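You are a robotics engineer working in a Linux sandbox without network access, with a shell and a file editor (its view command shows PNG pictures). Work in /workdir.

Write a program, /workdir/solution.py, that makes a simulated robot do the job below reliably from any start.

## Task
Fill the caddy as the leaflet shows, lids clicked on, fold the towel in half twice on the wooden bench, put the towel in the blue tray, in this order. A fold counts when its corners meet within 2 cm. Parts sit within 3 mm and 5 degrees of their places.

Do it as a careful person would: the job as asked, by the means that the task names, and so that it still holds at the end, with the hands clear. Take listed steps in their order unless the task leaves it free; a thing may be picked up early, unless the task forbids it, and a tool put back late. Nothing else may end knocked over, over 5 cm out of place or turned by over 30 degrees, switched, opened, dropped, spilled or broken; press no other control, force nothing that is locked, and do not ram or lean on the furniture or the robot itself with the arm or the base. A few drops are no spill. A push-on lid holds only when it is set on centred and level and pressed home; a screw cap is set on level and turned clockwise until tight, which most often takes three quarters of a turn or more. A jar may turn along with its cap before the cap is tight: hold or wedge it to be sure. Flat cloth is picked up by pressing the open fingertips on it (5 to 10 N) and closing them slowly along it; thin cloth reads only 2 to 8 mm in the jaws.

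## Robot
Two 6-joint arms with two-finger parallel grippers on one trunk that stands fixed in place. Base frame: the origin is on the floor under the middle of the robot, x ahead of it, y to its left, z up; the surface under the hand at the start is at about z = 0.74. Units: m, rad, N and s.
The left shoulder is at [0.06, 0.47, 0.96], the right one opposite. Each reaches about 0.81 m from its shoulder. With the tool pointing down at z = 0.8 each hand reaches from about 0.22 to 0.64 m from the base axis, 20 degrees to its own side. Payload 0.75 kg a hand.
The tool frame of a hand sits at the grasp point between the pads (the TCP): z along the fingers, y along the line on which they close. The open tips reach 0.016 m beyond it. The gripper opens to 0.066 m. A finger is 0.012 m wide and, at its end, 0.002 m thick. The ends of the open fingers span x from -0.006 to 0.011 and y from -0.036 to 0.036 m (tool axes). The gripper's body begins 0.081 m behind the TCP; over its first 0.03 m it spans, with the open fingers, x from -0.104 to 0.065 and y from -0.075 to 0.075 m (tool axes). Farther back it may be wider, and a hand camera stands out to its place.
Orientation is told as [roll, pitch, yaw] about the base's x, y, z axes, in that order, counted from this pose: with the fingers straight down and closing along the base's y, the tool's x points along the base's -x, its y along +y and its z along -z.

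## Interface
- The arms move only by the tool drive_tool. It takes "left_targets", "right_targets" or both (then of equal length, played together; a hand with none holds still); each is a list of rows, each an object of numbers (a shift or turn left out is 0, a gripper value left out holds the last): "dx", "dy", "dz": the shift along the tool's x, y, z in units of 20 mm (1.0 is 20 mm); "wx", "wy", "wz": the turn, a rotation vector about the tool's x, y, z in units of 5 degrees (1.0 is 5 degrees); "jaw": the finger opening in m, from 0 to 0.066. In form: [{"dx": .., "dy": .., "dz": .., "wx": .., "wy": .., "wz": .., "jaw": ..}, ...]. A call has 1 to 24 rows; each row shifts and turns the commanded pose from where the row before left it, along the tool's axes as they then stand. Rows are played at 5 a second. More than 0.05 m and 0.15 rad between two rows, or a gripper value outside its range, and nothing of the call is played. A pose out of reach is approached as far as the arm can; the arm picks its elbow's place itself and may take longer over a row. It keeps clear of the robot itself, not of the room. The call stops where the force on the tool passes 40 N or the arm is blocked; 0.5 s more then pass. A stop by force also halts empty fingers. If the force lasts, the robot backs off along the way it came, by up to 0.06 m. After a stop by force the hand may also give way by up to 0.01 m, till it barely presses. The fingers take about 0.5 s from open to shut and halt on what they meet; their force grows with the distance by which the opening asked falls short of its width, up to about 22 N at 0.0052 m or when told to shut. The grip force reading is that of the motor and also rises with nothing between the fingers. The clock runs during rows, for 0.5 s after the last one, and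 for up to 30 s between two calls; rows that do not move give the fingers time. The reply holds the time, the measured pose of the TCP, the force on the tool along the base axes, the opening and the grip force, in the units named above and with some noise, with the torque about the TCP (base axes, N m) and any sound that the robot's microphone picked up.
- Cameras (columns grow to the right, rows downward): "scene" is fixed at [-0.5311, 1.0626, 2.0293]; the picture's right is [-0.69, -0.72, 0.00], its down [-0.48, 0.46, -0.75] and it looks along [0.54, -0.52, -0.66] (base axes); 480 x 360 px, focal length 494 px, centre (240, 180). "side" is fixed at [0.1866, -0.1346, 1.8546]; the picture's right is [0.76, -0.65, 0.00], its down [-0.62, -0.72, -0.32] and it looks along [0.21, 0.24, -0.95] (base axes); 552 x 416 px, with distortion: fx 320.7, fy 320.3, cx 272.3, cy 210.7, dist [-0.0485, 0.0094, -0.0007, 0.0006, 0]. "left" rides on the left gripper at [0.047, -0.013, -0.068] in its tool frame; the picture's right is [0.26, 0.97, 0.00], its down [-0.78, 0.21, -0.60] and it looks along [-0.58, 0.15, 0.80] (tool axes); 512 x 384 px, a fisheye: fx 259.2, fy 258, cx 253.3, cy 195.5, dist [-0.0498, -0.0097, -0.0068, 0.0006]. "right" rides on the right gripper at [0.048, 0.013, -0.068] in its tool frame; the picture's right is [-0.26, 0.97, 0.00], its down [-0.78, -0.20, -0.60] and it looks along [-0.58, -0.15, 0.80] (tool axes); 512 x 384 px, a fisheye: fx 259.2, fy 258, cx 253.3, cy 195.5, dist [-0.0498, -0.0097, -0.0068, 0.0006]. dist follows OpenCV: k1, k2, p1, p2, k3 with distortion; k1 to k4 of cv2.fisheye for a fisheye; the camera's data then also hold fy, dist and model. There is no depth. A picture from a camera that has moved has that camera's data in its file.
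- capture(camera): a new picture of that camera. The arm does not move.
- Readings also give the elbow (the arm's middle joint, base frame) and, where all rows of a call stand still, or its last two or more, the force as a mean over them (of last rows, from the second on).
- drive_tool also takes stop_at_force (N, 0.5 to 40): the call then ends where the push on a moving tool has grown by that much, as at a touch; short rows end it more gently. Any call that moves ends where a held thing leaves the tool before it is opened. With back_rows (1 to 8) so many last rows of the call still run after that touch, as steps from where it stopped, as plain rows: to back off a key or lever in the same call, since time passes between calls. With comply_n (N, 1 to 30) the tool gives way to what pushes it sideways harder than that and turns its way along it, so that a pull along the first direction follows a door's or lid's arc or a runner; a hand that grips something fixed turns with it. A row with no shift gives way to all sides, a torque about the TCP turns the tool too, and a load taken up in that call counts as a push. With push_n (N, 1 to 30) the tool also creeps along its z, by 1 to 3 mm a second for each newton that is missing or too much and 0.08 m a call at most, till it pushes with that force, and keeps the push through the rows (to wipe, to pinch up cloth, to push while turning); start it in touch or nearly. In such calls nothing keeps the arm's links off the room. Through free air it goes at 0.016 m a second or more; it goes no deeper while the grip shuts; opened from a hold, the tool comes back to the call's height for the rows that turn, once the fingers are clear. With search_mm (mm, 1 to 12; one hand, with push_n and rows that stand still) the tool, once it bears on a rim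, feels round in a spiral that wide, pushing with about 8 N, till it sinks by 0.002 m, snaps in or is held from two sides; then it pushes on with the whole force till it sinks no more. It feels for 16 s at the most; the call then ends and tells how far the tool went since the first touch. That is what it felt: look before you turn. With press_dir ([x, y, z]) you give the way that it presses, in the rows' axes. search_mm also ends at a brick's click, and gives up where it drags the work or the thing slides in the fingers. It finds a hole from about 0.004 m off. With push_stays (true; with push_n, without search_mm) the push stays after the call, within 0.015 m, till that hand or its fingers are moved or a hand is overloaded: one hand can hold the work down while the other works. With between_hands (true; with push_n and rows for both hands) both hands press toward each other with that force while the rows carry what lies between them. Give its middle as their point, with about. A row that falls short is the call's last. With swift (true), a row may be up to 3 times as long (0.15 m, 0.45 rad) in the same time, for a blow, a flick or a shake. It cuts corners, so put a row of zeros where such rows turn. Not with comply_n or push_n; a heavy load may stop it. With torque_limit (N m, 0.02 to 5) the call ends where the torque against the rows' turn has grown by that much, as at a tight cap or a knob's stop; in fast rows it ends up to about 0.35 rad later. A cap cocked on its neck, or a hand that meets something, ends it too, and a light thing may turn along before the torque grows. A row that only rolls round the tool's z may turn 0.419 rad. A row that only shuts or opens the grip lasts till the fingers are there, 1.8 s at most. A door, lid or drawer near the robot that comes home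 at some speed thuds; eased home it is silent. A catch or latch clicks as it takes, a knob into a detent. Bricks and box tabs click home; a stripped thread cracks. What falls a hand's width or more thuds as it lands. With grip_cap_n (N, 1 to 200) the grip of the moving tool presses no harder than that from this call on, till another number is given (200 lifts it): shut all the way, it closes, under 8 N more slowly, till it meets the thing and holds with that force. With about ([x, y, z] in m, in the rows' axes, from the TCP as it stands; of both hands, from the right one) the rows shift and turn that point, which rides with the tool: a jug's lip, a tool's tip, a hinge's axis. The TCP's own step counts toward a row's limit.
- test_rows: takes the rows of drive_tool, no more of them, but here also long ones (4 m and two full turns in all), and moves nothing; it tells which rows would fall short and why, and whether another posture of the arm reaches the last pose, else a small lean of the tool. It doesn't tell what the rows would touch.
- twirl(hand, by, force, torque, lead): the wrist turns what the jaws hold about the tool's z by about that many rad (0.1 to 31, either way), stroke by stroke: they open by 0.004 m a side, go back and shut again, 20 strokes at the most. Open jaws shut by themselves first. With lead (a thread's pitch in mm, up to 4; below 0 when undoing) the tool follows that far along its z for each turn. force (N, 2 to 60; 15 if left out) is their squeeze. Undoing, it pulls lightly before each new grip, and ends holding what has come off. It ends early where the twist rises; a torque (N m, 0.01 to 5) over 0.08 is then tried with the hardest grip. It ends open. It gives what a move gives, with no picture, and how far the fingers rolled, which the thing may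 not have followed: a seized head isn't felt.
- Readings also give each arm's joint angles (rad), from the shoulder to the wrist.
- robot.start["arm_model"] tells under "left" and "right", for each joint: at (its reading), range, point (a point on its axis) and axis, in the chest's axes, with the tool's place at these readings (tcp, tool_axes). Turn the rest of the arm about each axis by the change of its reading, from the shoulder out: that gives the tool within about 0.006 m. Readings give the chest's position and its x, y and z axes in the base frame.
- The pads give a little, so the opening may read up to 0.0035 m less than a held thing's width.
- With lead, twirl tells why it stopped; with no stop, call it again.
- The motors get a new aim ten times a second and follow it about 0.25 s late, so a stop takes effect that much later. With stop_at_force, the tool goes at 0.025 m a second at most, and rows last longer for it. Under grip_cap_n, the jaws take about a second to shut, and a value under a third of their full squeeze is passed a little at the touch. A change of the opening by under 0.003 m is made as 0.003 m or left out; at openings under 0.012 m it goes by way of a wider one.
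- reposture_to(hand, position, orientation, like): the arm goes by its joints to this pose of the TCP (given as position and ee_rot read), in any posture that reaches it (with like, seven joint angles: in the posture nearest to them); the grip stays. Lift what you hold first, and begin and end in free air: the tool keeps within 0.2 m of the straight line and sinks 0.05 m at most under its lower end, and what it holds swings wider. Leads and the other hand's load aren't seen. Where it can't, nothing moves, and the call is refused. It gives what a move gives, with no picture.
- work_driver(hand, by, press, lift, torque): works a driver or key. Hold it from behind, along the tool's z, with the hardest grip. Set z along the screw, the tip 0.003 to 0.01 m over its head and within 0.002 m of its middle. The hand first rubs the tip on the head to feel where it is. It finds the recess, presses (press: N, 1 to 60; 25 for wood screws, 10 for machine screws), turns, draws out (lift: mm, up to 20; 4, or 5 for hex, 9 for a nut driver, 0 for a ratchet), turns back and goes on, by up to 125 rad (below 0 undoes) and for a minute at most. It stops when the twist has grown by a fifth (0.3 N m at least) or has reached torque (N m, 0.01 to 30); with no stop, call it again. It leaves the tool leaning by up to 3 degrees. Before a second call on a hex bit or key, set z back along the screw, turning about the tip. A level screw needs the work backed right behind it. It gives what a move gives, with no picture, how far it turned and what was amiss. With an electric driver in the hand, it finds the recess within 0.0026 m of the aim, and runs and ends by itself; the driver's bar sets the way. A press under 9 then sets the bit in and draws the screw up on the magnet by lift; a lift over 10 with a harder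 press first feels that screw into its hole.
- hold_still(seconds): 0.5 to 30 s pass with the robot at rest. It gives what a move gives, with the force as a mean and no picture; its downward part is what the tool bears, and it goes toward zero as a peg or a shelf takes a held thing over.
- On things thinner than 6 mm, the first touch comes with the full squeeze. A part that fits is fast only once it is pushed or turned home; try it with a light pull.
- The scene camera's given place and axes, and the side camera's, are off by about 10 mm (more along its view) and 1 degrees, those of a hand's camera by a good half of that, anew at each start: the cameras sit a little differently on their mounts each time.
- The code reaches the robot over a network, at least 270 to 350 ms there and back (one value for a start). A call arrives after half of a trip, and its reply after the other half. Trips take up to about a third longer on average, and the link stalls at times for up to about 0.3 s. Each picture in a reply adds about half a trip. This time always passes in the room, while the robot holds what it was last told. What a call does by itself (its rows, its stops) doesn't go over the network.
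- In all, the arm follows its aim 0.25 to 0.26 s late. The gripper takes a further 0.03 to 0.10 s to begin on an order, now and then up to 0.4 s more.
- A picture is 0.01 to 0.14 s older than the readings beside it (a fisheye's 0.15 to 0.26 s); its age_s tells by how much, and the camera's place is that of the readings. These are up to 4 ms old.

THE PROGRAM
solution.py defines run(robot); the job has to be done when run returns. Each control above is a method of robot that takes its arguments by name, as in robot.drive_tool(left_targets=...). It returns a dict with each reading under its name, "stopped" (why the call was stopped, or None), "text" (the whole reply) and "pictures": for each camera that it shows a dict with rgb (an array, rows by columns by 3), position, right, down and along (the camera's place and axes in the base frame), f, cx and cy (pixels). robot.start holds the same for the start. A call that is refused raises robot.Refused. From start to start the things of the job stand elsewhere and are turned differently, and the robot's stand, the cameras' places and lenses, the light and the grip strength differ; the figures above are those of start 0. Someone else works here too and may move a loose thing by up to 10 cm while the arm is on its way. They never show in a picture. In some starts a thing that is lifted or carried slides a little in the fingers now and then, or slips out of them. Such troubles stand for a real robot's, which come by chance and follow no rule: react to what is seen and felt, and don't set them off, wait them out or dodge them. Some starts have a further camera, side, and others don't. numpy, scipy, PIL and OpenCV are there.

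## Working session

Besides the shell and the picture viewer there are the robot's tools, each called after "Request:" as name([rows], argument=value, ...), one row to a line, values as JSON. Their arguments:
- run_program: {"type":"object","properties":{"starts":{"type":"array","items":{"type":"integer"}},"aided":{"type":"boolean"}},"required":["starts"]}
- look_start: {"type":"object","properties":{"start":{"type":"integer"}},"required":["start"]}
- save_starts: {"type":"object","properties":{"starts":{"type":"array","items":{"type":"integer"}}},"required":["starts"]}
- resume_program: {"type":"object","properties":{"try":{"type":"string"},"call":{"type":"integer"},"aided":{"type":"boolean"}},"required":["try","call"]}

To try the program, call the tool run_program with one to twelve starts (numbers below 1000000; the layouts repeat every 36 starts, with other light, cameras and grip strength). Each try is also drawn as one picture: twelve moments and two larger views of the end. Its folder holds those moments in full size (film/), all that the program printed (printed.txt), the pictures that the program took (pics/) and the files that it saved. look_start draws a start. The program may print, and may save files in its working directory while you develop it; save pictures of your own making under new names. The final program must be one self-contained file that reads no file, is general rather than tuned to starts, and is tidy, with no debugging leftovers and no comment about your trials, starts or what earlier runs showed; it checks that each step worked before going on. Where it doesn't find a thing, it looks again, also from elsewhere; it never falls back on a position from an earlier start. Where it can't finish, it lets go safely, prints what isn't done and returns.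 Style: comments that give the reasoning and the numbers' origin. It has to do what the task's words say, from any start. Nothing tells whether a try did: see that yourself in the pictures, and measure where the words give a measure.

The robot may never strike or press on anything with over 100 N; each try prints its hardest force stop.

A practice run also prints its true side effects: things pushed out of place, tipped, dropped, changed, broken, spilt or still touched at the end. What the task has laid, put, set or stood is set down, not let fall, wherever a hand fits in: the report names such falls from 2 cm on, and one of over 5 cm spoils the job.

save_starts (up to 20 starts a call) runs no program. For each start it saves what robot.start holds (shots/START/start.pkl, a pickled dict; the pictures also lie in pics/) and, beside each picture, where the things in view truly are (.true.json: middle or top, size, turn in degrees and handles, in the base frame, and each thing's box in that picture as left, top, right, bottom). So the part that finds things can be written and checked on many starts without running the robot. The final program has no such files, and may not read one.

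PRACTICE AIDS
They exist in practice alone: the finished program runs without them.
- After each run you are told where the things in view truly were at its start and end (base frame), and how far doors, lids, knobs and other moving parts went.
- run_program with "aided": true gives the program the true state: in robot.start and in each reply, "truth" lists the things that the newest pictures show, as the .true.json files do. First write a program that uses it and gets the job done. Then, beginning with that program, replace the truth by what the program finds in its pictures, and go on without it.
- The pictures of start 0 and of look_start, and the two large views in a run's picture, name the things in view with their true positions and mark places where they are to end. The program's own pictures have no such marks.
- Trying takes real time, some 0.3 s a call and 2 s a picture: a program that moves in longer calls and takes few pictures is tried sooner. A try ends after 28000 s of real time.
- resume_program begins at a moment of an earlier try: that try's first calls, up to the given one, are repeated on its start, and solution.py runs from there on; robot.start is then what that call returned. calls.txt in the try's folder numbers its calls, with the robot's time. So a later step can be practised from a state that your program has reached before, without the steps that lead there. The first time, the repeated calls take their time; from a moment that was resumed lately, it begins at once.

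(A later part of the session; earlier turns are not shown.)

```bash
cd /workdir; cat src/b_calib.py src/c_shapes.py src/d_find.py
```

```text
# ---------------------------------------------------------------- calibration on the bench's edges

# The bench top measures 0.68 by 1.30 m and stands square to the robot, its middle within 0.1 m of the place below.
BENCH_HALF = np.array([0.34, 0.65, 0])
BENCH_MIDDLE = np.array([0.56, 0.03, BENCH_Z])
OUTWARD = np.array([[-1.0, 0, 0], [0, 1, 0], [0, -1, 0]])    # its back edge lies in shadow


def bench_edges(view):
    """For each edge of the bench that the view shows: its outward way and pixels along it."""
    wood = grow(grow(view.is_wood(), -2), 2)
    inner = np.argwhere(grow(wood, -2))[::23, ::-1]
    rim = np.argwhere(wood & ~grow(wood, -1) & ~grow(view.hidden, 4))[:, ::-1]
    rim = rim[(rim > 5).all(1) & (rim < np.array(wood.shape[::-1]) - 6).all(1)]
    rim, inner = (pixels[view.camera.rays(pixels)[:, 2] < -0.3] for pixels in (rim, inner))
    rim_rays, inner_rays, places = view.camera.rays(rim), view.camera.rays(inner), view.camera.on_plane(rim)
    slack = 0.11 + 0.4 * np.linalg.norm(places - view.camera.position, axis=1) ** 2   # 6 degrees, seen aslant
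    smooth = cv2.GaussianBlur(view.rgb.astype(np.float32), (0, 0), 0.8)
    pick = np.random.default_rng(0)
    for outward in OUTWARD:
        near = np.flatnonzero(np.abs((places - BENCH_MIDDLE) @ outward - BENCH_HALF @ np.abs(outward)) < slack)
        if len(near) < 60:
            continue
        # A straight edge and the camera span a plane. Try those through pairs of rim pixels: the bench's
        # edge runs about the right way, has many rim pixels on it and next to no wood beyond it.
        normals = unit(np.cross(*rim_rays[pick.choice(near, (2, 800))]))
        normals *= np.sign(normals @ outward)[:, None]
        square = unit(normals * [1, 1, 0]) @ outward > math.cos(16 * DEG)
        on = np.abs(normals @ rim_rays[near].T) < 0.005
        score = on.sum(1) * square * ((normals @ inner_rays.T > 0.01).mean(1) < 0.01)
        if score.max() < 60:
            continue
        chosen = near[on[np.argmax(score)]]
        chosen = chosen[np.argsort(places[chosen] @ np.cross(outward, UP))]
        chosen = chosen[np.linspace(0, len(chosen) - 1, 16).astype(int)]
        # The mask ends a little early, as colours blur: go on to the steepest change.
        across = unit(view.camera.project(view.camera.position + rim_rays[chosen] + normals[np.argmax(score)] * 0.01)
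                      - rim[chosen])
        steps = np.arange(-2, 4.6, 0.25)
        profile = sample(smooth, rim[chosen, None] + across[:, None] * steps[:, None])
        change = np.linalg.norm(profile[:, 4:] - profile[:, :-4], axis=-1)
        yield outward, rim[chosen] + across * steps[2:-2][np.argmax(change, 1), None]


def calibrate(views):
    """Finds each arm's wrist error from views of the bench's edges. Returns the bench's middle."""
    arms = list(dict.fromkeys(view.arm for view in views))
    whose = [arms.index(view.arm) for view in views]
    seen = [(i, outward, ray) for i, view in enumerate(views)
            for outward, pixels in bench_edges(view) for ray in view.arm.mount.rays(pixels)]
    index, outward, rays = (np.array(column) for column in zip(*seen))
    spins = np.array([view.arm.wrist_axes(view.joints) for view in views])
    positions, readings = (np.array([view.reading[k] for view in views]) for k in (0, 1))
    mounts = np.array([view.arm.mount.position for view in views])
    size = 2 + 6 * len(arms)

    # The unknowns count in their expected sizes: the bench's place 0.1 m, wrist offsets 3 degrees,
    # the mount's turn 0.5 degrees, and a single view's own error 0.6 degrees and 2 mm.
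    def unpack(x):
        per_arm, per_view = x[2:size].reshape(-1, 6), x[size:].reshape(-1, 6)
        return (BENCH_MIDDLE + np.r_[x[:2], 0] * 0.1, per_arm[:, :3] * 3 * DEG, per_arm[:, 3:] * 0.5 * DEG,
                per_view[:, :3] * 0.6 * DEG, per_view[:, 3:] * 0.002)

    def tool_turns(wrists, strays):
        first, second, third = (turns(spins[:, k] * wrists[whose, k, None]) for k in range(3))
        return turns(strays) @ first @ second @ third @ readings

    def residuals(x):
        middle, wrists, twists, strays, shifts = unpack(x)
        axes = tool_turns(wrists, strays)
        eyes = (positions + shifts + np.einsum('nij,nj->ni', axes, mounts))[index]
        gap = ((middle - eyes) * outward).sum(1) + np.abs(outward) @ BENCH_HALF
        normals = unit(outward * (eyes[:, 2:] - BENCH_Z) + UP * gap[:, None])
        miss = np.einsum('nij,nj,ni->n', (axes @ turns(twists)[whose])[index], rays, normals) / 0.004
        return np.r_[x, miss / (1 + (miss / limit) ** 2) ** 0.45]

    x = np.zeros(size + 6 * len(views))
    for limit in (30, 6, 2):    # pixels; ever less weight for what lies far off
        x = least_squares(residuals, x, method='lm', ftol=1e-3).x
    middle, wrists, twists, strays, _ = unpack(x)
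    for arm, wrist, twist in zip(arms, wrists, twists):
        arm.wrist_error, arm.mount = wrist, arm.mount.moved(twist=twist)
        arm.wood = np.median([view.wood for view in views if view.arm is arm], 0)
        arm.goal = arm.position, arm.axes
    for view, axes in zip(views, tool_turns(wrists, strays)):
        view.place(axes)
    calibrate.debug = x[size:].reshape(-1, 6), residuals(x)[len(x):], index, outward, twists  #D
    return middle


# Where the left hand looks from (the right one mirrors it): place, yaw and lean. Between them they show
# the whole working area and two edges of the bench, with each wrist joint turned differently.
LOOKOUTS = [((0.30, 0.22, 1.06), -10, -10), ((0.32, 0.38, 1.02), -40, 0), ((0.47, 0.28, 1.03), -100, 0)]


def survey(rig, shift=(0, 0, 0)):
    """Looks over the bench with both hands and calibrates them on the way. Returns the views."""
    views = []
    for place, yaw, lean in LOOKOUTS:
        rig.play({arm: arm.path((np.add(place, shift) * [1, arm.side, 1], tool_axes(yaw * DEG * arm.side, lean * DEG)),
                                jaw=OPEN, rest=2) for arm in rig.arms})
        rig.robot.tag='cal'  #D
        views += [rig.look(arm) for arm in rig.arms]
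    rig.bench = calibrate(views)
    return views


# ---------------------------------------------------------------- the rigid things and their edges

class Solid:
    """A rigid thing: the middle of its foot, and its axes with z up through it."""

    def __init__(self, foot, axes=np.eye(3)):
        self.foot, self.axes = np.array(foot, float), axes

    def local(self, points):
        return (points - self.foot) @ self.axes

    def world(self, points):
        return np.asarray(points) @ self.axes.T + self.foot

    def at(self, foot, axes=None):
        twin = copy.copy(self)
        twin.foot, twin.axes = np.array(foot, float), either(axes, self.axes)
        return twin

    def gap(self, points):
        """About how far these points are from the surface; negative inside."""
        return self.local_gap(self.local(points))


def circle(radius, z, angles):
    """Points of a level circle, and its direction at each."""
    cos, sin, zero = np.cos(angles), np.sin(angles), np.zeros(len(angles))
    return np.c_[radius * cos, radius * sin, zero + z], np.c_[-sin, cos, zero]


def line(start, end, spacing=0.003):
    """Points along a straight edge, and its direction at each."""
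    start, end = np.array(start, float), np.array(end, float)
    count = max(1, round(np.linalg.norm(end - start) / spacing))
    return start + (end - start) * (np.arange(count)[:, None] + 0.5) / count, np.tile(unit(end - start), (count, 1))


# Outlines from the foot up: height and radius (mm), and the paint from there on. Fitted to close-up pictures.
BOTTLE = [(0, 18.5, 'body'), (1.5, 20, 'body'), (51, 20, 'white'), (73.3, 20, 'body'), (78, 20, 'body'),
          (84, 18.7, 'body'), (89.2, 15.7, 'body'), (89.3, 11.9, 'white'), (100.5, 11.9, 'white'), (100.6, 5, 'white'),
          (118, 2, 'white')]
SHAKER = [(0, 18, 'body'), (2, 20, 'body'), (28.5, 20, 'white'), (51, 20, 'body'), (55, 20, 'body'), (56, 19, 'body'),
          (56.1, 16.7, 'white'), (62.5, 16.7, 'white'), (64, 15.2, 'white')]
BOTTLE_LID = [(0, 15.05, 'body'), (33.2, 15.05, 'body'), (33.7, 14.55, 'body')]
SHAKER_LID = [(0, 20.3, 'body'), (12.9, 20.3, 'body'), (14.4, 18.8, 'body')]


class Part(Solid):
    """A bottle, shaker or lid: a turned shape."""

    def __init__(self, name, outline, colour):
        super().__init__([0, 0, BENCH_Z])
        self.name, self.colour = name, colour
        self.levels, self.radii = np.array([row[:2] for row in outline], float).T / 1000
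        self.paints = [colour if row[2] == 'body' else row[2] for row in outline]
        self.height, self.radius = self.levels[-1], self.radii.max()
        self.slopes = np.diff(self.radii) / np.diff(self.levels)

    def local_gap(self, points):
        radius, z = np.hypot(points[..., 0], points[..., 1])[..., None], points[..., 2:]
        within = np.clip(z, self.levels[:-1], self.levels[1:])
        out = radius - self.radii[:-1] - self.slopes * (within - self.levels[:-1])
        return np.where(within == z, out / np.hypot(1, self.slopes), np.hypot(np.maximum(out, 0), z - within)).min(-1)

    def edges(self, eye):
        """The outline as seen from the eye, and the borders between paints (all in the part's axes)."""
        distance, bearing = math.hypot(*eye[:2]), angle_of(eye)
        # A stretch faces the eye at those angles from the eye's bearing whose cosine is over this limit.
        limits = (self.radii[:-1] + self.slopes * (eye[2] - self.levels[:-1])) / distance
        found = []
        for k in np.flatnonzero((np.abs(limits) < 1) & (np.diff(self.levels) > 0.002)):
            for angle in bearing + np.array([-1, 1]) * math.acos(limits[k]):
                found.append(line(*(along(angle) * self.radii[i] + UP * self.levels[i] for i in (k, k + 1))))
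        limits = np.r_[np.sign(eye[2]) * 2, limits, np.sign(self.height - eye[2]) * 2]    # with the foot and the top
        for k, (z, radius) in enumerate(zip(self.levels, self.radii)):
            angles = np.linspace(-math.pi, math.pi, max(4, round(radius * 2100)), endpoint=False)
            below, above = np.cos(angles) > limits[k], np.cos(angles) > limits[k + 1]
            shown = (below != above) | (below & (k > 0 and self.paints[k] != self.paints[k - 1]))
            found.append(circle(radius, z, bearing + angles[shown]))
        return found

    def hull(self):
        """Points all over its outside."""
        levels = np.unique(np.r_[self.levels, np.arange(0, self.height, 0.015)])
        return np.vstack([circle(np.interp(z, self.levels, self.radii), z, np.arange(16) * 22.5 * DEG)[0] for z in levels])

    def marks(self):
        """Points that show a paint (weight above 0) or must not, with the x axis towards the eye."""
        near, sides = np.array([-38, 0, 38]) * DEG, np.array([-90, 90]) * DEG
        inside, outside = [], [(circle(self.radius + 0.006, 0, np.zeros(1))[0], self.colour)]
        for k in np.flatnonzero((np.diff(self.levels) > 0.009) & (self.radii[1:] > 0.01)):
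            for z in np.linspace(self.levels[k], self.levels[k + 1], 5)[[1, 3]]:
                inside.append((circle(self.radii[k], z, near)[0], self.paints[k]))
                outside.append((circle(self.radii[k] + 0.006, z, sides)[0], self.paints[k]))
        if self.radii[-1] > 0.01:
            inside.append((circle(self.radii[-1] * 0.7, self.height, np.arange(6) * 60 * DEG)[0], self.paints[-1]))
            outside.append((circle(self.radius + 0.006, self.height, np.array([130, 180, 230]) * DEG)[0], self.paints[-1]))
        return [(points, paint, weight * len(points) / sum(len(mark[0]) for mark in marks))
                for marks, weight in ((inside, 1.0), (outside, -0.5)) for points, paint in marks]


class Caddy(Solid):
    """A block with four holes. Its x axis points away from the side that has the label."""
    HALF, TOP, FLOOR, PITCH, HOLE = 0.066, 0.030, 0.008, 0.031, 0.021
    HOLES = np.array([[1, 1, 0], [1, -1, 0], [-1, 1, 0], [-1, -1, 0]]) * PITCH + UP * FLOOR
    LABEL = np.array([-HALF, 0.043, 0.0255])    # its upper left corner; it is 17 mm high
    name = 'caddy'

    def local_gap(self, points):
        x, y, z = np.abs(points[..., 0]), np.abs(points[..., 1]), points[..., 2]
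        block = np.maximum(np.maximum(x, y) - self.HALF, z - self.TOP)
        return np.maximum(block, np.minimum(self.HOLE - np.hypot(x - self.PITCH, y - self.PITCH), z - self.FLOOR))

    def edges(self, eye):
        found = []
        for quarter in range(4):
            way, other = along(quarter * 90 * DEG), along((quarter + 1) * 90 * DEG)
            middle = way * self.HALF + UP * self.TOP
            facing = unit(eye - middle) @ way
            if facing < 0 or quarter != 2:
                found.append(line(middle - other * 0.054, middle + other * 0.054, 0.004))     # the corners are rounded
            elif facing > 0.2:      # the label's upper border outshines the edge above it
                found.append(line(self.LABEL, self.LABEL * [1, -1, 1], 0.004))
            points, ways = circle(self.HOLE, self.TOP, np.arange(0, 360, 10) * DEG)
            found.append((points + (way + other) * self.PITCH, ways))
        return found

    def hull(self):
        return np.mgrid[-self.HALF:self.HALF:12j, -self.HALF:self.HALF:12j, self.TOP:1].reshape(3, -1).T

    def marks(self):
        def square(half, z):
            return np.array([about_z(quarter * 90 * DEG) @ [half, y, z] for quarter in range(4) for y in (-0.04, 0, 0.04)])
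        holes = np.vstack([circle(0.015, self.TOP - self.FLOOR, np.arange(5) * 72 * DEG)[0] + hole for hole in self.HOLES])
        top = np.vstack([square(0.059, self.TOP), square(0.0, self.TOP)])
        return [(top, 'caddy', 0.7), (top, 'hollow', -0.25), (holes, 'hollow', 0.3), (square(0.075, self.TOP), 'caddy', -0.25)]


class Leaflet(Solid):
    """A sheet that stands like a tent, its ridge along y."""
    DEPTH, HALF, HEIGHT = 0.0965, 0.21, 0.265
    name = 'leaflet'

    def local_gap(self, points):
        slope = unit(np.array([self.HEIGHT, self.DEPTH]))
        roof = (np.abs(points[..., 0]) - self.DEPTH) * slope[0] + points[..., 2] * slope[1]
        return np.maximum(np.maximum(roof, points[..., 2] - self.HEIGHT), np.abs(points[..., 1]) - self.HALF)

    def front(self, y, share):
        return [self.DEPTH * (share - 1), y, self.HEIGHT * share]

    def edges(self, eye):
        corners = [self.front(side * self.HALF, share) for side, share in ((1, 1), (1, 0), (-1, 0), (-1, 1))]
        return [line(a, b, 0.01) for a, b in zip(corners, corners[1:])]

    def hull(self):
        front = np.array([self.front(y, share) for y in np.linspace(-1, 1, 15) * self.HALF for share in np.linspace(0, 1, 24)])
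        return np.vstack([front, front * [-1, 1, 1]])

    def marks(self):
        ends, across = (-self.HALF, self.HALF), np.linspace(-0.19, 0.19, 9)
        paper = ([self.front(y * 0.96, share) for y in ends for share in (0.05, 0.15, 0.3, 0.5, 0.7, 0.9)]
                 + [self.front(y, share) for y in across for share in (0.04, 0.5)])
        bench = [[x, y * 1.07, 0] for y in ends for x in np.linspace(-0.1, 0, 5)] + [[-0.108, y, 0] for y in across]
        return [(np.array(paper), 'white', 0.5), (np.array(paper), 'wood', -0.5), (np.array(bench), 'wood', 0.5)]


def unblocked(points, eye, solids, margin):
    """Which of the points the eye sees past these solids, each taken as so much larger."""
    reach = np.geomspace(0.002, 0.25, 40)[:, None]
    rays = points[:, None] + unit(eye - points)[:, None] * reach
    clear = np.ones(len(points), bool)
    for solid in solids:
        clear &= solid.gap(rays).min(1) > margin
    return clear


def shown_edges(view, solid, others):
    """The solid's edge points that the view shows, as pixels, their normals and the points themselves."""
    camera = view.camera
    points, ways = (np.vstack(column) for column in zip(*solid.edges(solid.local(camera.position))))
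    points, ways = solid.world(points), ways @ solid.axes.T
    pixels = camera.project(points)
    shown = sample(view.clear, pixels, cv2.BORDER_CONSTANT) > 0.99
    shown[shown] = (unblocked(points[shown], camera.position, [solid], -0.0002)
                    & unblocked(points[shown], camera.position, others, 0.0015))
    normals = unit(camera.project(points + ways * 1e-4) - pixels)[:, ::-1] * [1, -1]
    return pixels[shown], normals[shown], points[shown]


def fit(view, solid, others, shift, twist, axes=np.eye(3), pivot=None):
    """The solid moved so that its edges lie on those of the picture, and the share of them that then do.

    shift and twist tell how far off its place (m) and turn (rad) may be, along and about the given axes.
    """
    spread = np.r_[shift, twist]
    pivot = solid.foot if pivot is None else pivot

    def moved(x):
        rotation = turn(axes @ (x[3:] * spread[3:]))
        return solid.at(pivot + axes @ (x[:3] * spread[:3]) + rotation @ (solid.foot - pivot), rotation @ solid.axes)

    def linearised(x):
        pixels, normals, points = shown_edges(view, moved(x), others)
        steps = np.concatenate([np.tile(axes.T[:, None], (1, len(points), 1)), np.cross(axes.T[:, None], points - pivot)])
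        return pixels, normals, (view.camera.project(points + steps * 1e-4) - pixels) * (spread / 1e-4)[:, None, None]

    pixels, normals, slopes = linearised(np.zeros(6))
    if len(pixels) < 20:
        return solid, 0.0
    # First many random poses, to find the one that has the most contrast across its edges.
    x = np.zeros(6)
    for scale in (1.0, 0.3):
        tries = x + np.random.default_rng(0).normal(size=(1500, 6)) * scale
        tensor = sample(view.contrast, pixels + np.einsum('tk,kni->tni', tries, slopes))
        across = np.einsum('tnk,nk->tn', tensor, normals[:, [0, 0, 1]] * normals[:, [0, 1, 1]] * [1, 2, 1])
        x = tries[np.argmax(np.sqrt(np.maximum(across, 0)).mean(1) * (1 - 0.004 * (tries ** 2).sum(1)))]
    # Then each point goes to the steepest change of colour near it.
    for span in (3.0, 2.0, 1.5, 1.5):
        pixels, normals, slopes = linearised(x)
        if len(pixels) < 20:
            return solid, 0.0
        steps = np.arange(-span - 1.25, span + 1.26, 0.25)
        profile = sample(view.smooth, pixels[:, None] + normals[:, None] * steps[:, None])
        change = np.linalg.norm(profile[:, 8:] - profile[:, :-8], axis=-1)
        peak = np.argmax(change[:, 1:-1], 1) + 1
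        before, top, after = (change[np.arange(len(peak)), peak + k] for k in (-1, 0, 1))
        misses = steps[4:-4][peak] + 0.125 * np.clip((after - before) / (2 * top - before - after + 1e-6), -1, 1)
        sure = (top >= before) & (top >= after) & (top > 5)
        matrix, step = np.einsum('kni,ni->nk', slopes, normals), np.zeros(6)
        for _ in range(4):      # neighbouring points err alike, so all together count as 40
            weights = sure * np.minimum(top / 20, 1) / (1 + ((misses - matrix @ step) / (span / 3)) ** 2)
            weights = weights * min(1, 40 / len(pixels)) / 0.4 ** 2
            step = np.linalg.solve(matrix.T * weights @ matrix + np.eye(6), matrix.T * weights @ misses - x)
        x = x + step
    fit.debug = pixels, normals, misses - matrix @ step, sure, x  #D
    return moved(x), np.mean(sure & (np.abs(misses - matrix @ step) < 0.8))


# ---------------------------------------------------------------- finding the rigid things

def likeness(view, solid, feet, bearings):
    """How well the view's paints match the solid, standing at each of these places: 1.5 at best, 0 if unseen."""
    cos, sin = np.cos(bearings)[:, None], np.sin(bearings)[:, None]
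    total = 0.0
    for points, paint, weight in solid.marks():
        x, y, z = points.T
        places = feet[:, None] + np.dstack([x * cos - y * sin, x * sin + y * cos, z + 0 * cos])
        total = total + weight * view.at(places, view.paints[paint]).mean(1)
    return total


def places_round(middle, slack, step):
    xs, ys = (np.arange(-round(side / step), round(side / step) + 1) * step for side in np.broadcast_to(slack, 2))
    return np.array([[x, y, 0] for x in xs for y in ys]) + middle


def settle_on_edges(views, scores, solid, others, slack, swing=0.0):
    """Fits the solid in the two views that match it best. Returns it upright on the bench, or None."""
    fits = [fit(views[i], solid, others, (slack, slack, 0.002), (0.01, 0.01, swing + 1e-4))
            for i in np.argsort(scores)[::-1][:2] if scores[i] > 0.45]
    fits = [found for found, share in fits if share > 0.55]
    settle_on_edges.debug = np.round(scores, 1), len(fits)  #D
    if not fits:
        return None
    return solid.at(at_height(np.mean([found.foot for found in fits], 0), BENCH_Z), about_z(angle_of(fits[0].axes[:, 0])))


def find_block(views, guess, others, slack, swing, contents=None):
    """The caddy or the leaflet, up to so far from the guess and turned by up to so much; or None.

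    contents tells what stands in a caddy at a given place.
    """
    for step, twist in ((0.012, 7 * DEG), (0.003, 2 * DEG)):
        feet = places_round(guess.foot, slack, step)
        bearings = angle_of(guess.axes[:, 0]) + np.arange(-round(swing / twist), round(swing / twist) + 1) * twist
        feet, bearings = np.repeat(feet, len(bearings), 0), np.tile(bearings, len(feet))
        scores = np.array([likeness(view, guess, feet, bearings) for view in views])
        best = np.argmax(np.maximum(scores, -0.2).sum(0))
        guess, slack, swing = guess.at(feet[best], about_z(bearings[best])), step, twist
    return settle_on_edges(views, scores[:, best], guess, others + (contents(guess) if contents else []), 0.004, 2 * DEG)


def find_part(views, part, others, middle, slack):
    """The part, standing on the bench up to so far from the middle and clear of the other things; or None."""
    feet = places_round(at_height(middle, BENCH_Z), slack, 0.004)
    for other in others:
        feet = feet[other.gap(feet + UP * 0.004) > part.radius - 0.008]
    # Only places where some view shows the body's paint are worth the full test.
    low = feet + UP * min(part.height * 0.7, 0.02)
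    feet = feet[np.any([view.at(low + unit((view.camera.position - low) * [1, 1, 0]) * part.radius * 0.8,
                                view.paints[part.colour]) > 0 for view in views], 0)]
    if not len(feet):
        return None
    scores = []
    for view in views:
        eye = view.camera.position
        score = likeness(view, part, feet, np.arctan2(eye[1] - feet[:, 1], eye[0] - feet[:, 0]))
        scores.append(score * unblocked(feet + UP * part.height / 2, eye, others, 0.0))
    scores = np.array(scores)
    # A view from afar is blurred and its aim less sure, so it counts less.
    nearness = np.array([np.minimum(1, 0.35 / np.linalg.norm(feet - view.camera.position, axis=1)) ** 2 for view in views])
    total = (np.where(scores > 0, scores ** 2, scores) * nearness).sum(0)
    for _ in range(3):
        best = np.argmax(total)
        found = settle_on_edges(views, scores[:, best], part.at(feet[best]), others, 0.003)
        if found and scores[:, best].max() > 0.7:
            return found
        total[np.linalg.norm(feet - feet[best], axis=1) < 0.025] = -np.inf
    return None
```

```bash
cd /workdir; cat src/e_clothsee.py src/f_cloth.py src/g_towel.py
```

```text
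# ---------------------------------------------------------------- seeing the towel and the tray

TOWEL = np.array([0.32, 0.46])      # spread out, along x and y
TRAY = np.array([0.286, 0.216])     # outside of its rim
TRAY_RIM, TRAY_FLOOR = 0.77, 0.745


class Patch:
    """A level rectangle: its middle, the bearing of its first side, and its size."""

    def __init__(self, middle, bearing, size):
        self.middle, self.bearing, self.size = middle, bearing, np.array(size)
        self.ways = np.array([along(bearing), along(bearing + 90 * DEG)])

    def grid(self, step):
        first, second = (np.arange(-round(side / step / 2), round(side / step / 2) + 1) * step for side in self.size)
        return self.middle + first[:, None, None] * self.ways[0] + second[:, None] * self.ways[1]


def tray_evidence(view):
    """1 where the view shows the tray's blue, -1 elsewhere."""
    return np.where((view.tint[..., 0] < -0.36) & (view.tint[..., 1] > 0.6), 1.0, -1.0)


def cloth_evidence(view):
    """1 where the view shows cloth, whose white and red are both bluer than wood; -1 on wood or the tray."""
    red, blue, light = np.moveaxis(view.tint, -1, 0)
    evidence = np.where(light > -1.1, np.clip((blue - 0.17) / 0.1, -1, 1), 0)
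    return np.where(tray_evidence(view) > 0, -1, evidence)


def find_patch(views, evidence, guess, slack, swing):
    """The rectangle near the guess that is best filled with the evidence and best framed by its lack."""
    step, frame = 0.003, 5
    images = [evidence(view) for view in views]
    inner = tuple(np.round(guess.size[::-1] / step).astype(int) // 2 * 2 + 1)
    outer = tuple(side + 2 * frame for side in inner)
    best = None
    for bearing in guess.bearing + np.arange(-swing, swing + 1e-6, 1.5 * DEG):
        points = Patch(guess.middle, bearing, guess.size + 2 * (slack + frame * step)).grid(step)
        votes = np.clip(sum(view.at(points, image) for view, image in zip(views, images)), -1, 1)
        inside, whole = (cv2.boxFilter(votes, -1, box, normalize=False, borderType=cv2.BORDER_CONSTANT)
                         for box in (inner, outer))
        filled = inside / np.prod(inner)
        score = filled - 0.5 * (whole - inside) / (np.prod(outer) - np.prod(inner))
        cell = np.unravel_index(np.argmax(score), score.shape)
        if best is None or score[cell] > best[0]:
            best = score[cell], filled[cell], Patch(points[cell], bearing, guess.size)
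    return best[2] if best[1] > 0.45 else None


def cloth_end(view, point, way, expected, slack=0.035):
    """How far the cloth reaches from the point along that way; None unless its edge shows against the ground."""
    reach = np.arange(expected - slack, expected + slack, 0.001)
    points = point + reach[:, None, None] * way + np.linspace(-0.012, 0.012, 9)[:, None] * np.cross(UP, way)
    profile = view.at(points, cloth_evidence(view)).mean(1)
    drop = np.convolve(profile, np.repeat([-1, 1], 8) / 16, 'valid')     # over 8 mm on either side
    if drop.max() < 0.6:
        return None
    return reach[np.argmax(drop) + 8] - 0.0005


def halfway(view, point, way, length):
    """The point moved along that way to halfway between the cloth's two edges; None if neither shows."""
    ahead, behind = (cloth_end(view, point, sign * way, length / 2) for sign in (1, -1))
    shifts = [sign * (end - length / 2) for sign, end in ((1, ahead), (-1, behind)) if end is not None]
    return point + way * np.mean(shifts) if shifts else None


def same_spot(far_view, point, near_view):
    """Where the near view shows the bit of cloth that the far view shows at this point, by its checks.

    The checks repeat every 40 mm, so the search stays within 16 mm.
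    """
    span, size = 16, 0.11
    pattern = []
    for view, side in ((far_view, size), (near_view, size + span / 500)):
        points = Patch(point, 0.0, (side, side)).grid(0.001)
        cloth = view.at(points, cloth_evidence(view)) > 0.5
        if cloth.mean() < 0.15:
            return None
        red = np.minimum(view.at(points, view.tint[..., 0]), 0.35)
        pattern.append(np.where(cloth, red - red[cloth].mean(), 0).astype(np.float32))
    match = cv2.matchTemplate(pattern[1], pattern[0], cv2.TM_CCORR_NORMED)
    cell = np.array(np.unravel_index(np.argmax(match), match.shape))
    same_spot.debug = match.max(), cell - span  #D
    if match.max() < 0.25 or np.abs(cell - span).max() == span:
        return None
    return point + np.r_[cell - span, 0] / 1000


def cloth_corner(view, corner, first, second, slack=0.035):
    """The cloth's corner near this one, from its two edges, whose outward ways are given; None if one is hidden."""
    for _ in range(2):
        for way, other in ((first, second), (second, first)):
            end = cloth_end(view, corner - other * 0.035, way, 0.0, slack)
            if end is None:
                return None
            corner = corner + way * end
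    return corner


# ---------------------------------------------------------------- handling cloth

PINCH = 0.040       # opening for a pinch from above: the pleat is then deep enough to hold
EDGE_PINCH = 0.055  # opening for a pinch at an edge; with less, the corners flop over when it is laid down
CLOTH_PUSH = 9.0    # newtons on the fingertips
AHEAD = np.array([1.0, 0.0, 0.0])


def tips_at(point, axes):
    """The pose that has the fingertips at this point."""
    return point - axes[:, 2] * TIP, axes


def holding(arm, tips, axes):
    """The pose that has the fingertips at this point, leaned as little as the arm's reach allows."""
    return tips_at(tips, arm.leaned(tips + UP * TIP, axes))


def holds_cloth(*arms):
    return all(arm.opening > 0.0008 for arm in arms)    # a layer reads 1 mm


def release_cloth(rig, arms):
    """Opens a little, so that the fingers don't spread the cloth, and draws them out along their length."""
    rig.grip(arms, [0.024] * 3)
    rig.play({arm: arm.path((arm.goal[0] - arm.goal[1][:, 2] * 0.06, None), step=0.012, rest=0) for arm in arms})


def pinch(rig, places, width, slide=None, push=CLOTH_PUSH):
    """Presses the open fingertips on the cloth and shuts them slowly. places: arm -> (tips' point, axes).

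    With slide, the hand moves that way as it shuts, so that one finger stays put and the other sweeps to it.
    True if every hand has cloth after a short lift; else they let go.
    """
    arms = list(places)

    def above(arm, height):
        point, axes = places[arm]
        return tips_at(at_height(point, BENCH_Z + height), axes)

    for height, step in ((0.02, 0.015), (0.016, 0.01)):
        rig.play({arm: arm.path(above(arm, height), step=step, jaw=width) for arm in arms})
    rig.play({arm: arm.path(above(arm, 0), step=0.005, rest=0) + [(*above(arm, 0), width, push / 2)] * 2
              for arm in arms}, free=False)
    # The cloth's thickness and the height's error are now in the reading: push on from there.
    poses = {arm: (at_height(arm.goal[0], arm.position[2]), arm.goal[1]) for arm in arms}
    for arm in arms: show(rig,arm,'touch')  #D
    rig.play({arm: [(*poses[arm], width, push)] for arm in arms}, free=False)

    def row(arm, jaw, force):
        return poses[arm][0] + (0 if slide is None else slide * (width - jaw) / 2), poses[arm][1], jaw, force

    jaws = [*np.arange(width - 0.0035, 0, -0.0035), 0, 0, 0]    # smaller steps than 3 mm are left out
    for _ in range(3):      # cloth that shifts between the pads can stop the call
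        if rig.play({arm: [row(arm, jaw, push) for jaw in jaws] for arm in arms}, free=False):
            break
        jaws = [jaw for jaw in jaws if jaw < max(arm.opening for arm in arms)] + [0]
    for arm in arms: show(rig,arm,'shut')  #D
    rig.play({arm: [row(arm, 0, push / 2)] + arm.path((row(arm, 0, 0)[0] + UP * 0.02, None), step=0.007)
              for arm in arms})
    if holds_cloth(*arms):
        return True
    rig.play({arm: arm.path(above(arm, 0.008), step=0.01) for arm in arms})
    release_cloth(rig, arms)
    return False


def pinch_edge(rig, arm, point, outward, tilt, gap):
    """Takes all layers at the edge near this point: one fingertip starts on the bench and sweeps them to the other.

    The tilt makes up for the layers under the inner fingertip. Returns where the edge lay,
    or None if it wasn't there or wasn't caught.
    """
    width, ahead = EDGE_PINCH, np.cross(outward, UP)
    ahead *= np.sign(ahead[0])
    axes = turn(np.cross(UP, outward) * tilt) @ tool_axes(angle_of(ahead))
    axes = arm.leaned(at_height(point - outward * width, BENCH_Z + TIP), axes, ahead)
    rig.move(arm, tips_at(at_height(point + outward * (gap - width / 2), BENCH_Z + 0.05), axes), jaw=width, rest=2)
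    rig.robot.tag='hover'  #D
    end = cloth_end(rig.look(arm), at_height(point, BENCH_Z + 0.002), outward, 0.0)
    print('edge',end)  #D
    if end is None:
        return None
    point = point + outward * end
    return point if pinch(rig, {arm: (point + outward * (gap - width / 2), axes)}, width, -outward, 8.0) else None


def lay_down(rig, ends, way, hanging, lean):
    """Lays hanging cloth flat, so that it trails along that way. ends: arm -> (where the tips end, upright axes).

    The hem first meets the ground at a shallow angle, so that every layer trails the same way;
    then the hands sink no faster than they draw, which keeps the cloth from piling up.
    """
    def pose(arm, back, height, share=0.0):
        end, axes = ends[arm]
        return holding(arm, at_height(end + way * back, BENCH_Z + height), turn(np.cross(way, UP) * lean * share) @ axes)

    rig.play({arm: arm.path(pose(arm, hanging + 0.06, hanging + 0.03), step=0.015, rest=6) for arm in ends})
    paths = {}
    for arm in ends:
        stops = [arm.goal, pose(arm, hanging - 0.03, hanging - 0.025), pose(arm, 0.05, 0.045, 0.4), pose(arm, 0, 0.012, 1)]
        paths[arm] = [row for a, b, count in zip(stops, stops[1:], (8, 11, 5)) for row in between(a, b, count, 0.0)]
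    rig.play(paths)
    snap(rig,'laid',*ends)  #D
    release_cloth(rig, list(ends))


# ---------------------------------------------------------------- folding the towel

STRIP = np.array([0.16, 0.46])      # the towel after the first fold
PACKET = np.array([0.16, 0.225])    # and after the second, which takes up some length
TRIES = 3


def find_towel_and_tray(rig):
    """The spread towel lies in the middle of the bench and the tray on its right, give or take 0.15 m."""
    for shift in ((0, 0, 0), (0.03, 0.06, 0.05), (0, -0.05, 0.08)):
        views = survey(rig, shift)
        towel = find_patch(views, cloth_evidence, Patch(rig.bench + [-0.08, 0, 0.002], 0, TOWEL), 0.14, 15 * DEG)
        tray = find_patch(views[1::2], tray_evidence,
                          Patch(at_height(rig.bench - [0.14, 0.365, 0], TRAY_RIM), 0, TRAY), 0.16, 30 * DEG)
        if towel and tray:
            return towel, tray
    raise Trouble(f"the {'tray' if towel else 'towel'} is nowhere to be seen")


def find_near(rig, what, arms, evidence, guess, slack, swing):
    """Finds a patch from where the hands are, or else from higher up. Returns it and the views."""
    for rise in (0.0, 0.07, 0.07):
        if rise:
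            rig.play({arm: arm.path(holding(arm, arm.goal[0] + UP * rise, arm.goal[1]), rest=2) for arm in arms})
        views = {arm: rig.look(arm) for arm in arms}
        patch = find_patch(list(views.values()), evidence, guess, slack, swing)
        if patch:
            return patch, views
        slack, swing = slack + 0.06, swing + 9 * DEG
    raise Trouble(f'the {what} is nowhere to be seen')


def hem_axes(arm, bearing):
    """The fingers close along the towel's short side; the left hand leans away from the caddy beside it."""
    return tool_axes(bearing - arm.side * 90 * DEG, 15 * DEG if arm.side > 0 else 0.0, bearing + 90 * DEG)


def pinch_midline(rig, towel):
    """Takes the towel halfway along both short sides. Returns the two points, or None."""
    ahead, across = towel.ways
    points = {arm: towel.middle + across * arm.side * (TOWEL[1] / 2 - 0.032) for arm in rig.arms}
    axes = {arm: hem_axes(arm, towel.bearing) for arm in rig.arms}
    # From high up a hand sees both long edges; from low down it sees to the millimetre where it is on the checks.
    rig.play({arm: arm.path(holding(arm, at_height(points[arm], 0.97), tool_axes(towel.bearing - arm.side * 90 * DEG)),
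                            rest=2) for arm in rig.arms})
    rig.robot.tag='high'  #D
    high = {arm: rig.look(arm) for arm in rig.arms}
    middles = {arm: halfway(high[arm], points[arm], ahead, TOWEL[0]) for arm in rig.arms}
    if all(middle is None for middle in middles.values()):
        return None
    points = {arm: either(middles[arm], points[arm]) for arm in rig.arms}
    rig.play({arm: arm.path(holding(arm, at_height(points[arm], 0.815), axes[arm]), jaw=PINCH, rest=2)
              for arm in rig.arms})
    rig.robot.tag='low'  #D
    points = {arm: either(same_spot(high[arm], points[arm], rig.look(arm)), points[arm]) for arm in rig.arms}
    return points if pinch(rig, {arm: (points[arm], axes[arm]) for arm in rig.arms}, PINCH) else None


def first_fold(rig):
    """Lifts the towel by its midline, so that the halves hang together, and lays it down with the fold nearest."""
    for _ in range(TRIES):
        towel, tray = find_towel_and_tray(rig)
        log_towel(rig,'start')  #D
        points = pinch_midline(rig, towel)
        if points:
            rig.play({arm: arm.path(holding(arm, at_height(points[arm], 0.905), hem_axes(arm, towel.bearing)),
                                    step=0.015, rest=0) for arm in rig.arms})
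            break
        rig.play({arm: arm.path(holding(arm, at_height(arm.goal[0], 0.97), arm.goal[1])) for arm in rig.arms})
    else:
        raise Trouble('the towel cannot be picked up')
    half = np.linalg.norm(points[rig.left] - points[rig.right]) / 2 - 0.002
    # The strip ends level with the tray and clear of it, and no nearer than the hands can lean.
    fold = np.array([max(0.31, tray.middle[0] - 0.09),
                     max((points[rig.left] + points[rig.right])[1] / 2, tray.middle[1] + (TRAY[1] + TOWEL[1]) / 2 + 0.03),
                     BENCH_Z])
    lay_down(rig, {arm: (fold + [0, arm.side * half, 0], hem_axes(arm, 0.0)) for arm in rig.arms}, AHEAD, 0.14, 25 * DEG)
    rig.play({arm: arm.path(holding(arm, fold + [0.02, arm.side * 0.17, 0.19], TOOL_DOWN), jaw=OPEN, rest=2)
              for arm in rig.arms})
    log_towel(rig,'fold 1')  #D
    return Patch(fold + [0.055, 0, 0.002], 0, STRIP), tray


def second_fold(rig, strip, tray):
    """The right hand takes the strip's right end and lays it on the left one, corner on corner."""
    left, right = rig.arms
    inset, gap = 0.080, 0.004   # taken midway between hem and fold; nearer the hem, the end comes to lie askew
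    for _ in range(TRIES):
        rig.robot.tag='strip'  #D
        strip, views = find_near(rig, 'folded towel', rig.arms, cloth_evidence, strip, 0.05, 9 * DEG)
        ahead, across = strip.ways
        corners = {arm: strip.middle + ahead * STRIP[0] / 2 + across * arm.side * STRIP[1] / 2 for arm in rig.arms}
        corners = {arm: either(cloth_corner(views[arm], corner, ahead, across * arm.side), corner)
                   for arm, corner in corners.items()}
        across = unit(corners[left] - corners[right])
        ahead = np.cross(across, UP)
        rig.move(left, (np.array([corners[left][0] - 0.12, 0.22, 0.95]), tool_axes(-30 * DEG)))
        edge = pinch_edge(rig, right, corners[right] - ahead * inset, -across, 1.5 * DEG, gap)
        print('two jaw',right.opening)  #D
        if edge is not None:
            break
        rig.move(right, holding(right, at_height(strip.middle - across * 0.17 - ahead * 0.035, 0.93), TOOL_DOWN), jaw=OPEN)
    else:
        raise Trouble("the towel's end cannot be picked up")
    axes = tool_axes(angle_of(ahead))

    def tips(point, z):
        return holding(right, at_height(point, z), axes)

    # The right hand doesn't reach the left end, so it first draws the strip along to beside the tray.
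    held = edge + across * (EDGE_PINCH - gap)
    drawn = max(0.0, corners[left][1] - (tray.middle[1] + TRAY[1] / 2 + PACKET[1] + 0.04))
    snap(rig,'held',right)  #D
    rig.move(right, (at_height(held - across * 0.04, 0.80), axes), (at_height(held - across * (drawn - 0.12), 0.985), axes),
             step=0.012, rest=2)
    snap(rig,'up')  #D
    if not holds_cloth(right):
        raise Trouble('the towel slipped out of the fingers')
    corner = corners[left] - across * drawn
    rig.move(left, holding(left, at_height(corner - ahead * 0.10 + across * 0.05, 0.90), tool_axes(-30 * DEG)), rest=2)
    rig.robot.tag='static'  #D
    corner = either(cloth_corner(rig.look(left), corner, ahead, across, 0.06), corner)
    rig.move(left, (np.array([0.33, 0.30, 0.98]), tool_axes(-30 * DEG)))
    offset = ahead * (inset - 0.004) + across * (EDGE_PINCH - 0.005)    # from the fingertips to the held corner
    rig.move(right, tips(corner - offset - across * 0.20, 0.95), tips(corner - offset - across * 0.12, 0.90),
             step=0.012, rest=2)
    # The right hand's own view has the same error as its reach.
    corner = either(cloth_corner(rig.look(right), corner, ahead, across, 0.02), corner)
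    end = corner - offset
    rig.move(right, tips(end - across * 0.04, 0.82), tips(end, 0.758), step=0.012, rest=2)
    snap(rig,'laid',right)  #D
    rig.grip([right], [0.01, 0.02, 0.03, 0.03])
    rig.move(right, tips(end + across * 0.01, 0.754), tips(end + across * 0.06, 0.754), step=0.01, rest=0)   # smooths it
    packet = Patch(corner - across * PACKET[1] / 2 - ahead * PACKET[0] / 2, angle_of(ahead), PACKET)
    rig.move(right, (right.goal[0] + UP * 0.06, None), tips(packet.middle - ahead * 0.04, 0.93), jaw=0.03, rest=0)
    rig.move(right, right.goal, jaw=OPEN, rest=2)
    snap(rig,'fold 2')  #D
    return packet


def put_in_tray(rig, packet, tray):
    """Draws the towel over the tray's rim by its last fold. Hanging free, its layers would fan out."""
    right, gap = rig.right, 0.006
    for _ in range(TRIES):
        rig.robot.tag='packet'  #D
        packet, views = find_near(rig, 'folded towel', [right], cloth_evidence, packet, 0.07, 12 * DEG)
        ahead, across = packet.ways
        length = either(cloth_end(views[right], packet.middle, across, PACKET[1] / 2), PACKET[1] / 2)
        rig.move(right, holding(right, at_height(tray.middle + [-0.06, 0.06, 0], 0.95), TOOL_DOWN), rest=2)
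        rig.robot.tag='tray'  #D
        tray, _ = find_near(rig, 'tray', [right], tray_evidence, tray, 0.11, 12 * DEG)
        edge = pinch_edge(rig, right, packet.middle - across * PACKET[1] / 2, -across, 3 * DEG, gap)
        if edge is not None:
            break
        rig.move(right, holding(right, at_height(packet.middle - ahead * 0.04, 0.93), TOOL_DOWN), jaw=OPEN, rest=2)
    else:
        raise Trouble('the folded towel cannot be picked up')
    held = edge + across * (EDGE_PINCH - gap)
    trailing = (packet.middle - held) @ across + length
    print('four jaw',right.opening,'trail',trailing); snap(rig,'held',right)  #D
    line = tray.middle + tray.ways[0] * np.clip((held - tray.middle) @ tray.ways[0], -0.03, 0.03)

    def tips(point, z, bearing=tray.bearing):
        return holding(right, at_height(point, z), tool_axes(bearing))

    # The open end has to drop in clear of the left wall, which is 0.103 m from the middle.
    end = 0.103 - 0.014 - trailing
    rig.move(right, tips(held - across * 0.015, 0.79, packet.bearing), tips(held - across * 0.06, 0.84, packet.bearing),
             tips(line + tray.ways[1] * 0.02, 0.84), tips(line + tray.ways[1] * end, TRAY_FLOOR + 0.033), step=0.012)
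    snap(rig,'across',right)  #D
    rig.move(right, tips(line + tray.ways[1] * max(end + 0.005, -0.08), TRAY_FLOOR + 0.016), step=0.008)
    release_cloth(rig, [right])
    rig.move(right, (at_height(tray.middle - AHEAD * 0.09, 0.93), TOOL_DOWN), jaw=OPEN, rest=2)
    snap(rig,'in tray',right)  #D
```

```bash
cd /workdir; cat dev/x.py; echo ------; cat dev/sol_parts.py; echo -----; cat dev/sol_towel.py; echo ----; cat dev/ps.sh; echo ----; cat dev/cs.py; echo ---; cat dev/cl.py; echo ---; cat dev/sheet.py; echo; cat dev/q11.py; du -sh runs; df -h /workdir | tail -1
```

```text
# experiment harness: final modules plus logging
import sys,os,glob,pickle; sys.path[:0]=['/workdir/dev']
import numpy as np
np.set_printoptions(precision=4, suppress=True, linewidth=200)
for f in sorted(glob.glob('/workdir/src/[a-z]_*.py')): exec(compile(open(f).read(),f,'exec'),globals())
def startno(): return int(os.getcwd().split('start')[-1].split('_')[0])
class Spy:
    def __init__(s,robot):
        s.r=robot; s.start=robot.start; s.Refused=robot.Refused; s.log=[]; s.pics=[]; s.last=robot.start; s.tag=''; s.truth=robot.start.get('truth')
        sys.stdout=open('out.txt','w',buffering=1)
    def __getattr__(s,name):
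        def f(**kw):
            r=getattr(s.r,name)(**kw); s.log.append(dict(name=name,kw=kw,reply={k:v for k,v in r.items() if k!='pictures'})); s.truth=r.get('truth')
            if 'left_position' in r: s.last=r
            if name=='capture':
                p=dict(r['pictures'][kw['camera']]); p.update(cam=kw['camera'],tag=s.tag,truth=r.get('truth'),reading={k:v for k,v in s.last.items() if k not in('pictures','truth','text')},call=len(s.log)); s.pics.append(p)
            if r.get('stopped'): print(f'[{len(s.log)}] STOPPED',r['stopped'])
            for l in r['text'].split('\n'):
                if 'heard' in l or 'short' in l: print(f'[{len(s.log)}]',l[:200])
            return r
        return f
    def save(s): pickle.dump(dict(start=s.start,log=s.log,pics=s.pics),open('log.pkl','wb'))
    def thing(s,name): return [t for t in s.truth or [] if t['name']==name]
def show(rig,arm,tag=''):
    print(f"[{len(rig.robot.log)}] t={rig.robot.last['t']} {tag} {arm.name[0]} p={arm.position} e={((arm.position-arm.goal[0])*1000).round(1)} eR={np.degrees(turn_of(arm.axes@arm.goal[1].T)).round(1)} F={arm.force} jaw={arm.opening}")
def log_towel(rig,tag,cam='scene'):
    sp=rig.robot; sp.tag=tag; sp.capture(camera=cam); t=sp.thing('towel')
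    if not t: print(tag,'towel not seen'); return
    t=t[0]; C=np.array(t['own_corners']); d=lambda i,j:int(1000*np.linalg.norm(C[i]-C[j]))
    print(f'[{len(sp.log)}]',tag,'corners',(C*1000).round().astype(int).tolist(),'top',t['top_z'],'open',t['lies_open'],'d01',d(0,1),'d23',d(2,3),'d03',d(0,3),'d12',d(1,2),{k:v for k,v in t.items() if k not in('name','centre','corners','own_corners','top_z','lies_open','box')} or ''); return C
def snap(rig,tag,*arms):
    C=log_towel(rig,tag)
    for a in arms: rig.look(a)
    return C
def tell(rig,tag,s,q,T=None):
    T=[t for t in (T or rig.robot.truth or []) if s.name in t['name'] and 'centre' in t]; txt=''
    if T:
        h=getattr(s,'height',0.03 if s.name=='caddy' else 0.265); c=s.world(UP*h/2); t=min(T,key=lambda t:np.linalg.norm(t['centre']-c))
        txt=f"err {((c-t['centre'])*1000).round(1)} true {t['centre']} tilt {t.get('tilt')}"+''.join(f' {k}={v}' for k,v in t.items() if k not in('name','centre','size','yaw','tilt','foot_top_z','box'))
    print(f'[{len(rig.robot.log)}] {tag} {s.name} q={q:.2f} tilt={np.degrees(s.axes[:2,2]).round(1)}',txt)
------
exec(open('/workdir/dev/x.py').read())
def run(robot):
    sp=Spy(robot); rig=Rig(sp)
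    try: Filler(rig).fill()
    except Trouble as e: print('Trouble',e)
    finally: sp.save()
-----
exec(open('/workdir/dev/x.py').read())
def run(robot):
    sp=Spy(robot); rig=Rig(sp)
    try:
        strip,tray=first_fold(rig); packet=second_fold(rig,strip,tray); put_in_tray(rig,packet,tray)
    finally: sp.save()
----
#!/bin/bash
# summary of parts runs
for d in /workdir/runs/$1_start*; do echo "== $(basename $d): $(grep -c '^plan' $d/out.txt) plans, $(grep -c 'snap' $d/out.txt) snaps, $(grep -c 'CAUGHT' $d/out.txt) caught, $(grep -c ' gate' $d/out.txt) gates"; grep -E "ASTRAY|LOST|STOPPED|Trouble|False|thud" $d/out.txt | cut -c1-170; tail -2 $d/printed.txt 2>/dev/null | cut -c1-200; done
----
# compact account of the set-in attempts that were caught
import sys,re,glob,numpy as np
num=lambda s:np.array([float(x) for x in s.split()])
for d in sorted(glob.glob(f'/workdir/runs/{sys.argv[1]}*/out.txt')):
    for blk in open(d).read().split('\nplan ')[1:]:
        if 'CAUGHT' not in blk and len(sys.argv)<3: continue
        print(d.split('/')[-2],blk.split('\n')[0][:50],*re.findall(r'\nset \S+ (\S{3})',blk)); n=0
        for att in re.split('CAUGHT',blk)[:4]:
            g=lambda k:re.findall(r'\[(\d+)\] '+k+r'.*q=(\S+) tilt=\[(.*?)\] err \[(.*?)\]',att)
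            h,c,v=g('held'),g('caddy'),g('vessel'); P=re.findall(r'press (\S+) (\S+) \[(.*?)\] \[(.*?)\]',att)
            if not h or not c or not P: continue
            r=(v or c)[-1]
            print('   call',h[-1][0],'q',h[-1][1],c[-1][1],v[-1][1] if v else '','vis',(num(h[-1][3])-num(r[3])).round(1),'|',' '.join(f"{num(p[2])}F{num(p[3])[2]:.0f}" for p in P[:4]).replace('  ',' '))
---
import sys,re,glob,numpy as np
# compact cloth log: corners relative to corner 0
for d in sorted(glob.glob(f'/workdir/runs/{sys.argv[1]}*'),key=lambda d:int(re.search(r'start(\d+)',d)[1])):
    print('==',d.split('/')[-1])
    for l in open(d+'/out.txt'):
        m=re.match(r'\[(\d+)\] (.*) corners (\[\[.*\]\]) top (\S+) open (\S+)',l)
        if m and re.search(sys.argv[2],m[2]):
            C=np.array(eval(m[3])); sp=max(np.linalg.norm(a-b) for a in C for b in C)
            if sp<150: print(f'  {m[2]:8s}',C[0].tolist(),*[(c-C[0]).tolist() for c in C[1:]],'spread',int(sp),'top',m[4])
            else: print(f'  {m[2]:8s}',C[0].tolist(),(C[1]-C[0]).tolist(),C[3].tolist(),(C[2]-C[3]).tolist(),'top',m[4])
        elif len(sys.argv)>3 and re.search(sys.argv[3],l): print('    ',re.sub(r' +',' ',re.sub(r' p=\[.*?\]| eR=\[.*?\]| t=\S+','',l))[:150].strip())
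---
import sys,pickle,cv2,numpy as np
def load(run):
    import glob
    d=sorted(glob.glob(f'/workdir/runs/{run}*'))[0] if not run.startswith('/') else run
    return pickle.load(open(d+'/log.pkl','rb'))
def sheet(ims,cols=4,scale=1.0,labels=None,out='/workdir/view/s.png'):
    H=max(i.shape[0] for i in ims); W=max(i.shape[1] for i in ims); L=[]
    for k,im in enumerate(ims):
        c=np.zeros((H,W,3),np.uint8); c[:im.shape[0],:im.shape[1]]=im
        c=cv2.resize(c,None,fx=scale,fy=scale,interpolation=cv2.INTER_CUBIC if scale>1 else cv2.INTER_AREA)
        if labels: cv2.putText(c,str(labels[k]),(4,18),0,0.6,(0,255,0),2)
        L.append(c)
    while len(L)%cols: L.append(L[0]*0)
    cv2.imwrite(out,np.vstack([np.hstack(L[i:i+cols]) for i in range(0,len(L),cols)])[:,:,::-1])
if __name__=='__main__':
    L=load(sys.argv[1]); idx=eval(sys.argv[2]) if len(sys.argv)>2 else range(len(L['pics']))
    idx=[i for i in idx if i<len(L['pics'])]
    sheet([L['pics'][i]['rgb'] for i in idx],int(sys.argv[3]) if len(sys.argv)>3 else 4,float(sys.argv[4]) if len(sys.argv)>4 else 1,[f"{i} {L['pics'][i]['tag']}" for i in idx])

from pp import *
def views(run):
    L=load(run); arms=arms_of(L); P=L['pics']
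    V=[]
    for p in P:
        if p['cam'] not in arms: V.append(None); continue
        a=arms[p['cam']]; a.read(p['reading']); a.read_camera(p); v=View(a,p); v.truth=p.get('truth'); v.tag=p['tag']; v.call=p['call']; V.append(v)
        if len(V)==6: calibrate(V)
    return V
if __name__=='__main__':
  ims=[]
  for run,i,name in (('023_start0',10,'syrup bottle'),('023_start2',10,'syrup bottle'),('023_start1',24,'oil bottle')):
    v=views(run)[i]; S=solids(v.truth); part=[s for s in S if s.name==name][0]; others=[s for s in S if s is not part]
    feet=places_round(part.foot,0.016,0.004); eye=v.camera.position
    sc=likeness(v,part,feet,np.arctan2(eye[1]-feet[:,1],eye[0]-feet[:,0])); b=np.argmax(sc); print(sc.max(),feet[b]-part.foot)
    for points,paint,w in part.marks():
        pts=feet[b]+points@about_z(angle_of(eye-feet[b])).T
        print(paint,round(w,2),v.at(pts,v.paints[paint]).round(1),v.at(pts,v.tint).mean(0).round(2))
    f,q=fit(v,part.at(feet[b]),others,(0.003,0.003,0.002),(0.01,0.01,1e-4)); print(q,f.foot-part.foot)
    ims.append(overlay(v,[fit.debug[:4]],box=450))
  sheet(ims,3)
4.9G	runs
/dev/vda        252G  7.1G   75G   9% /
```

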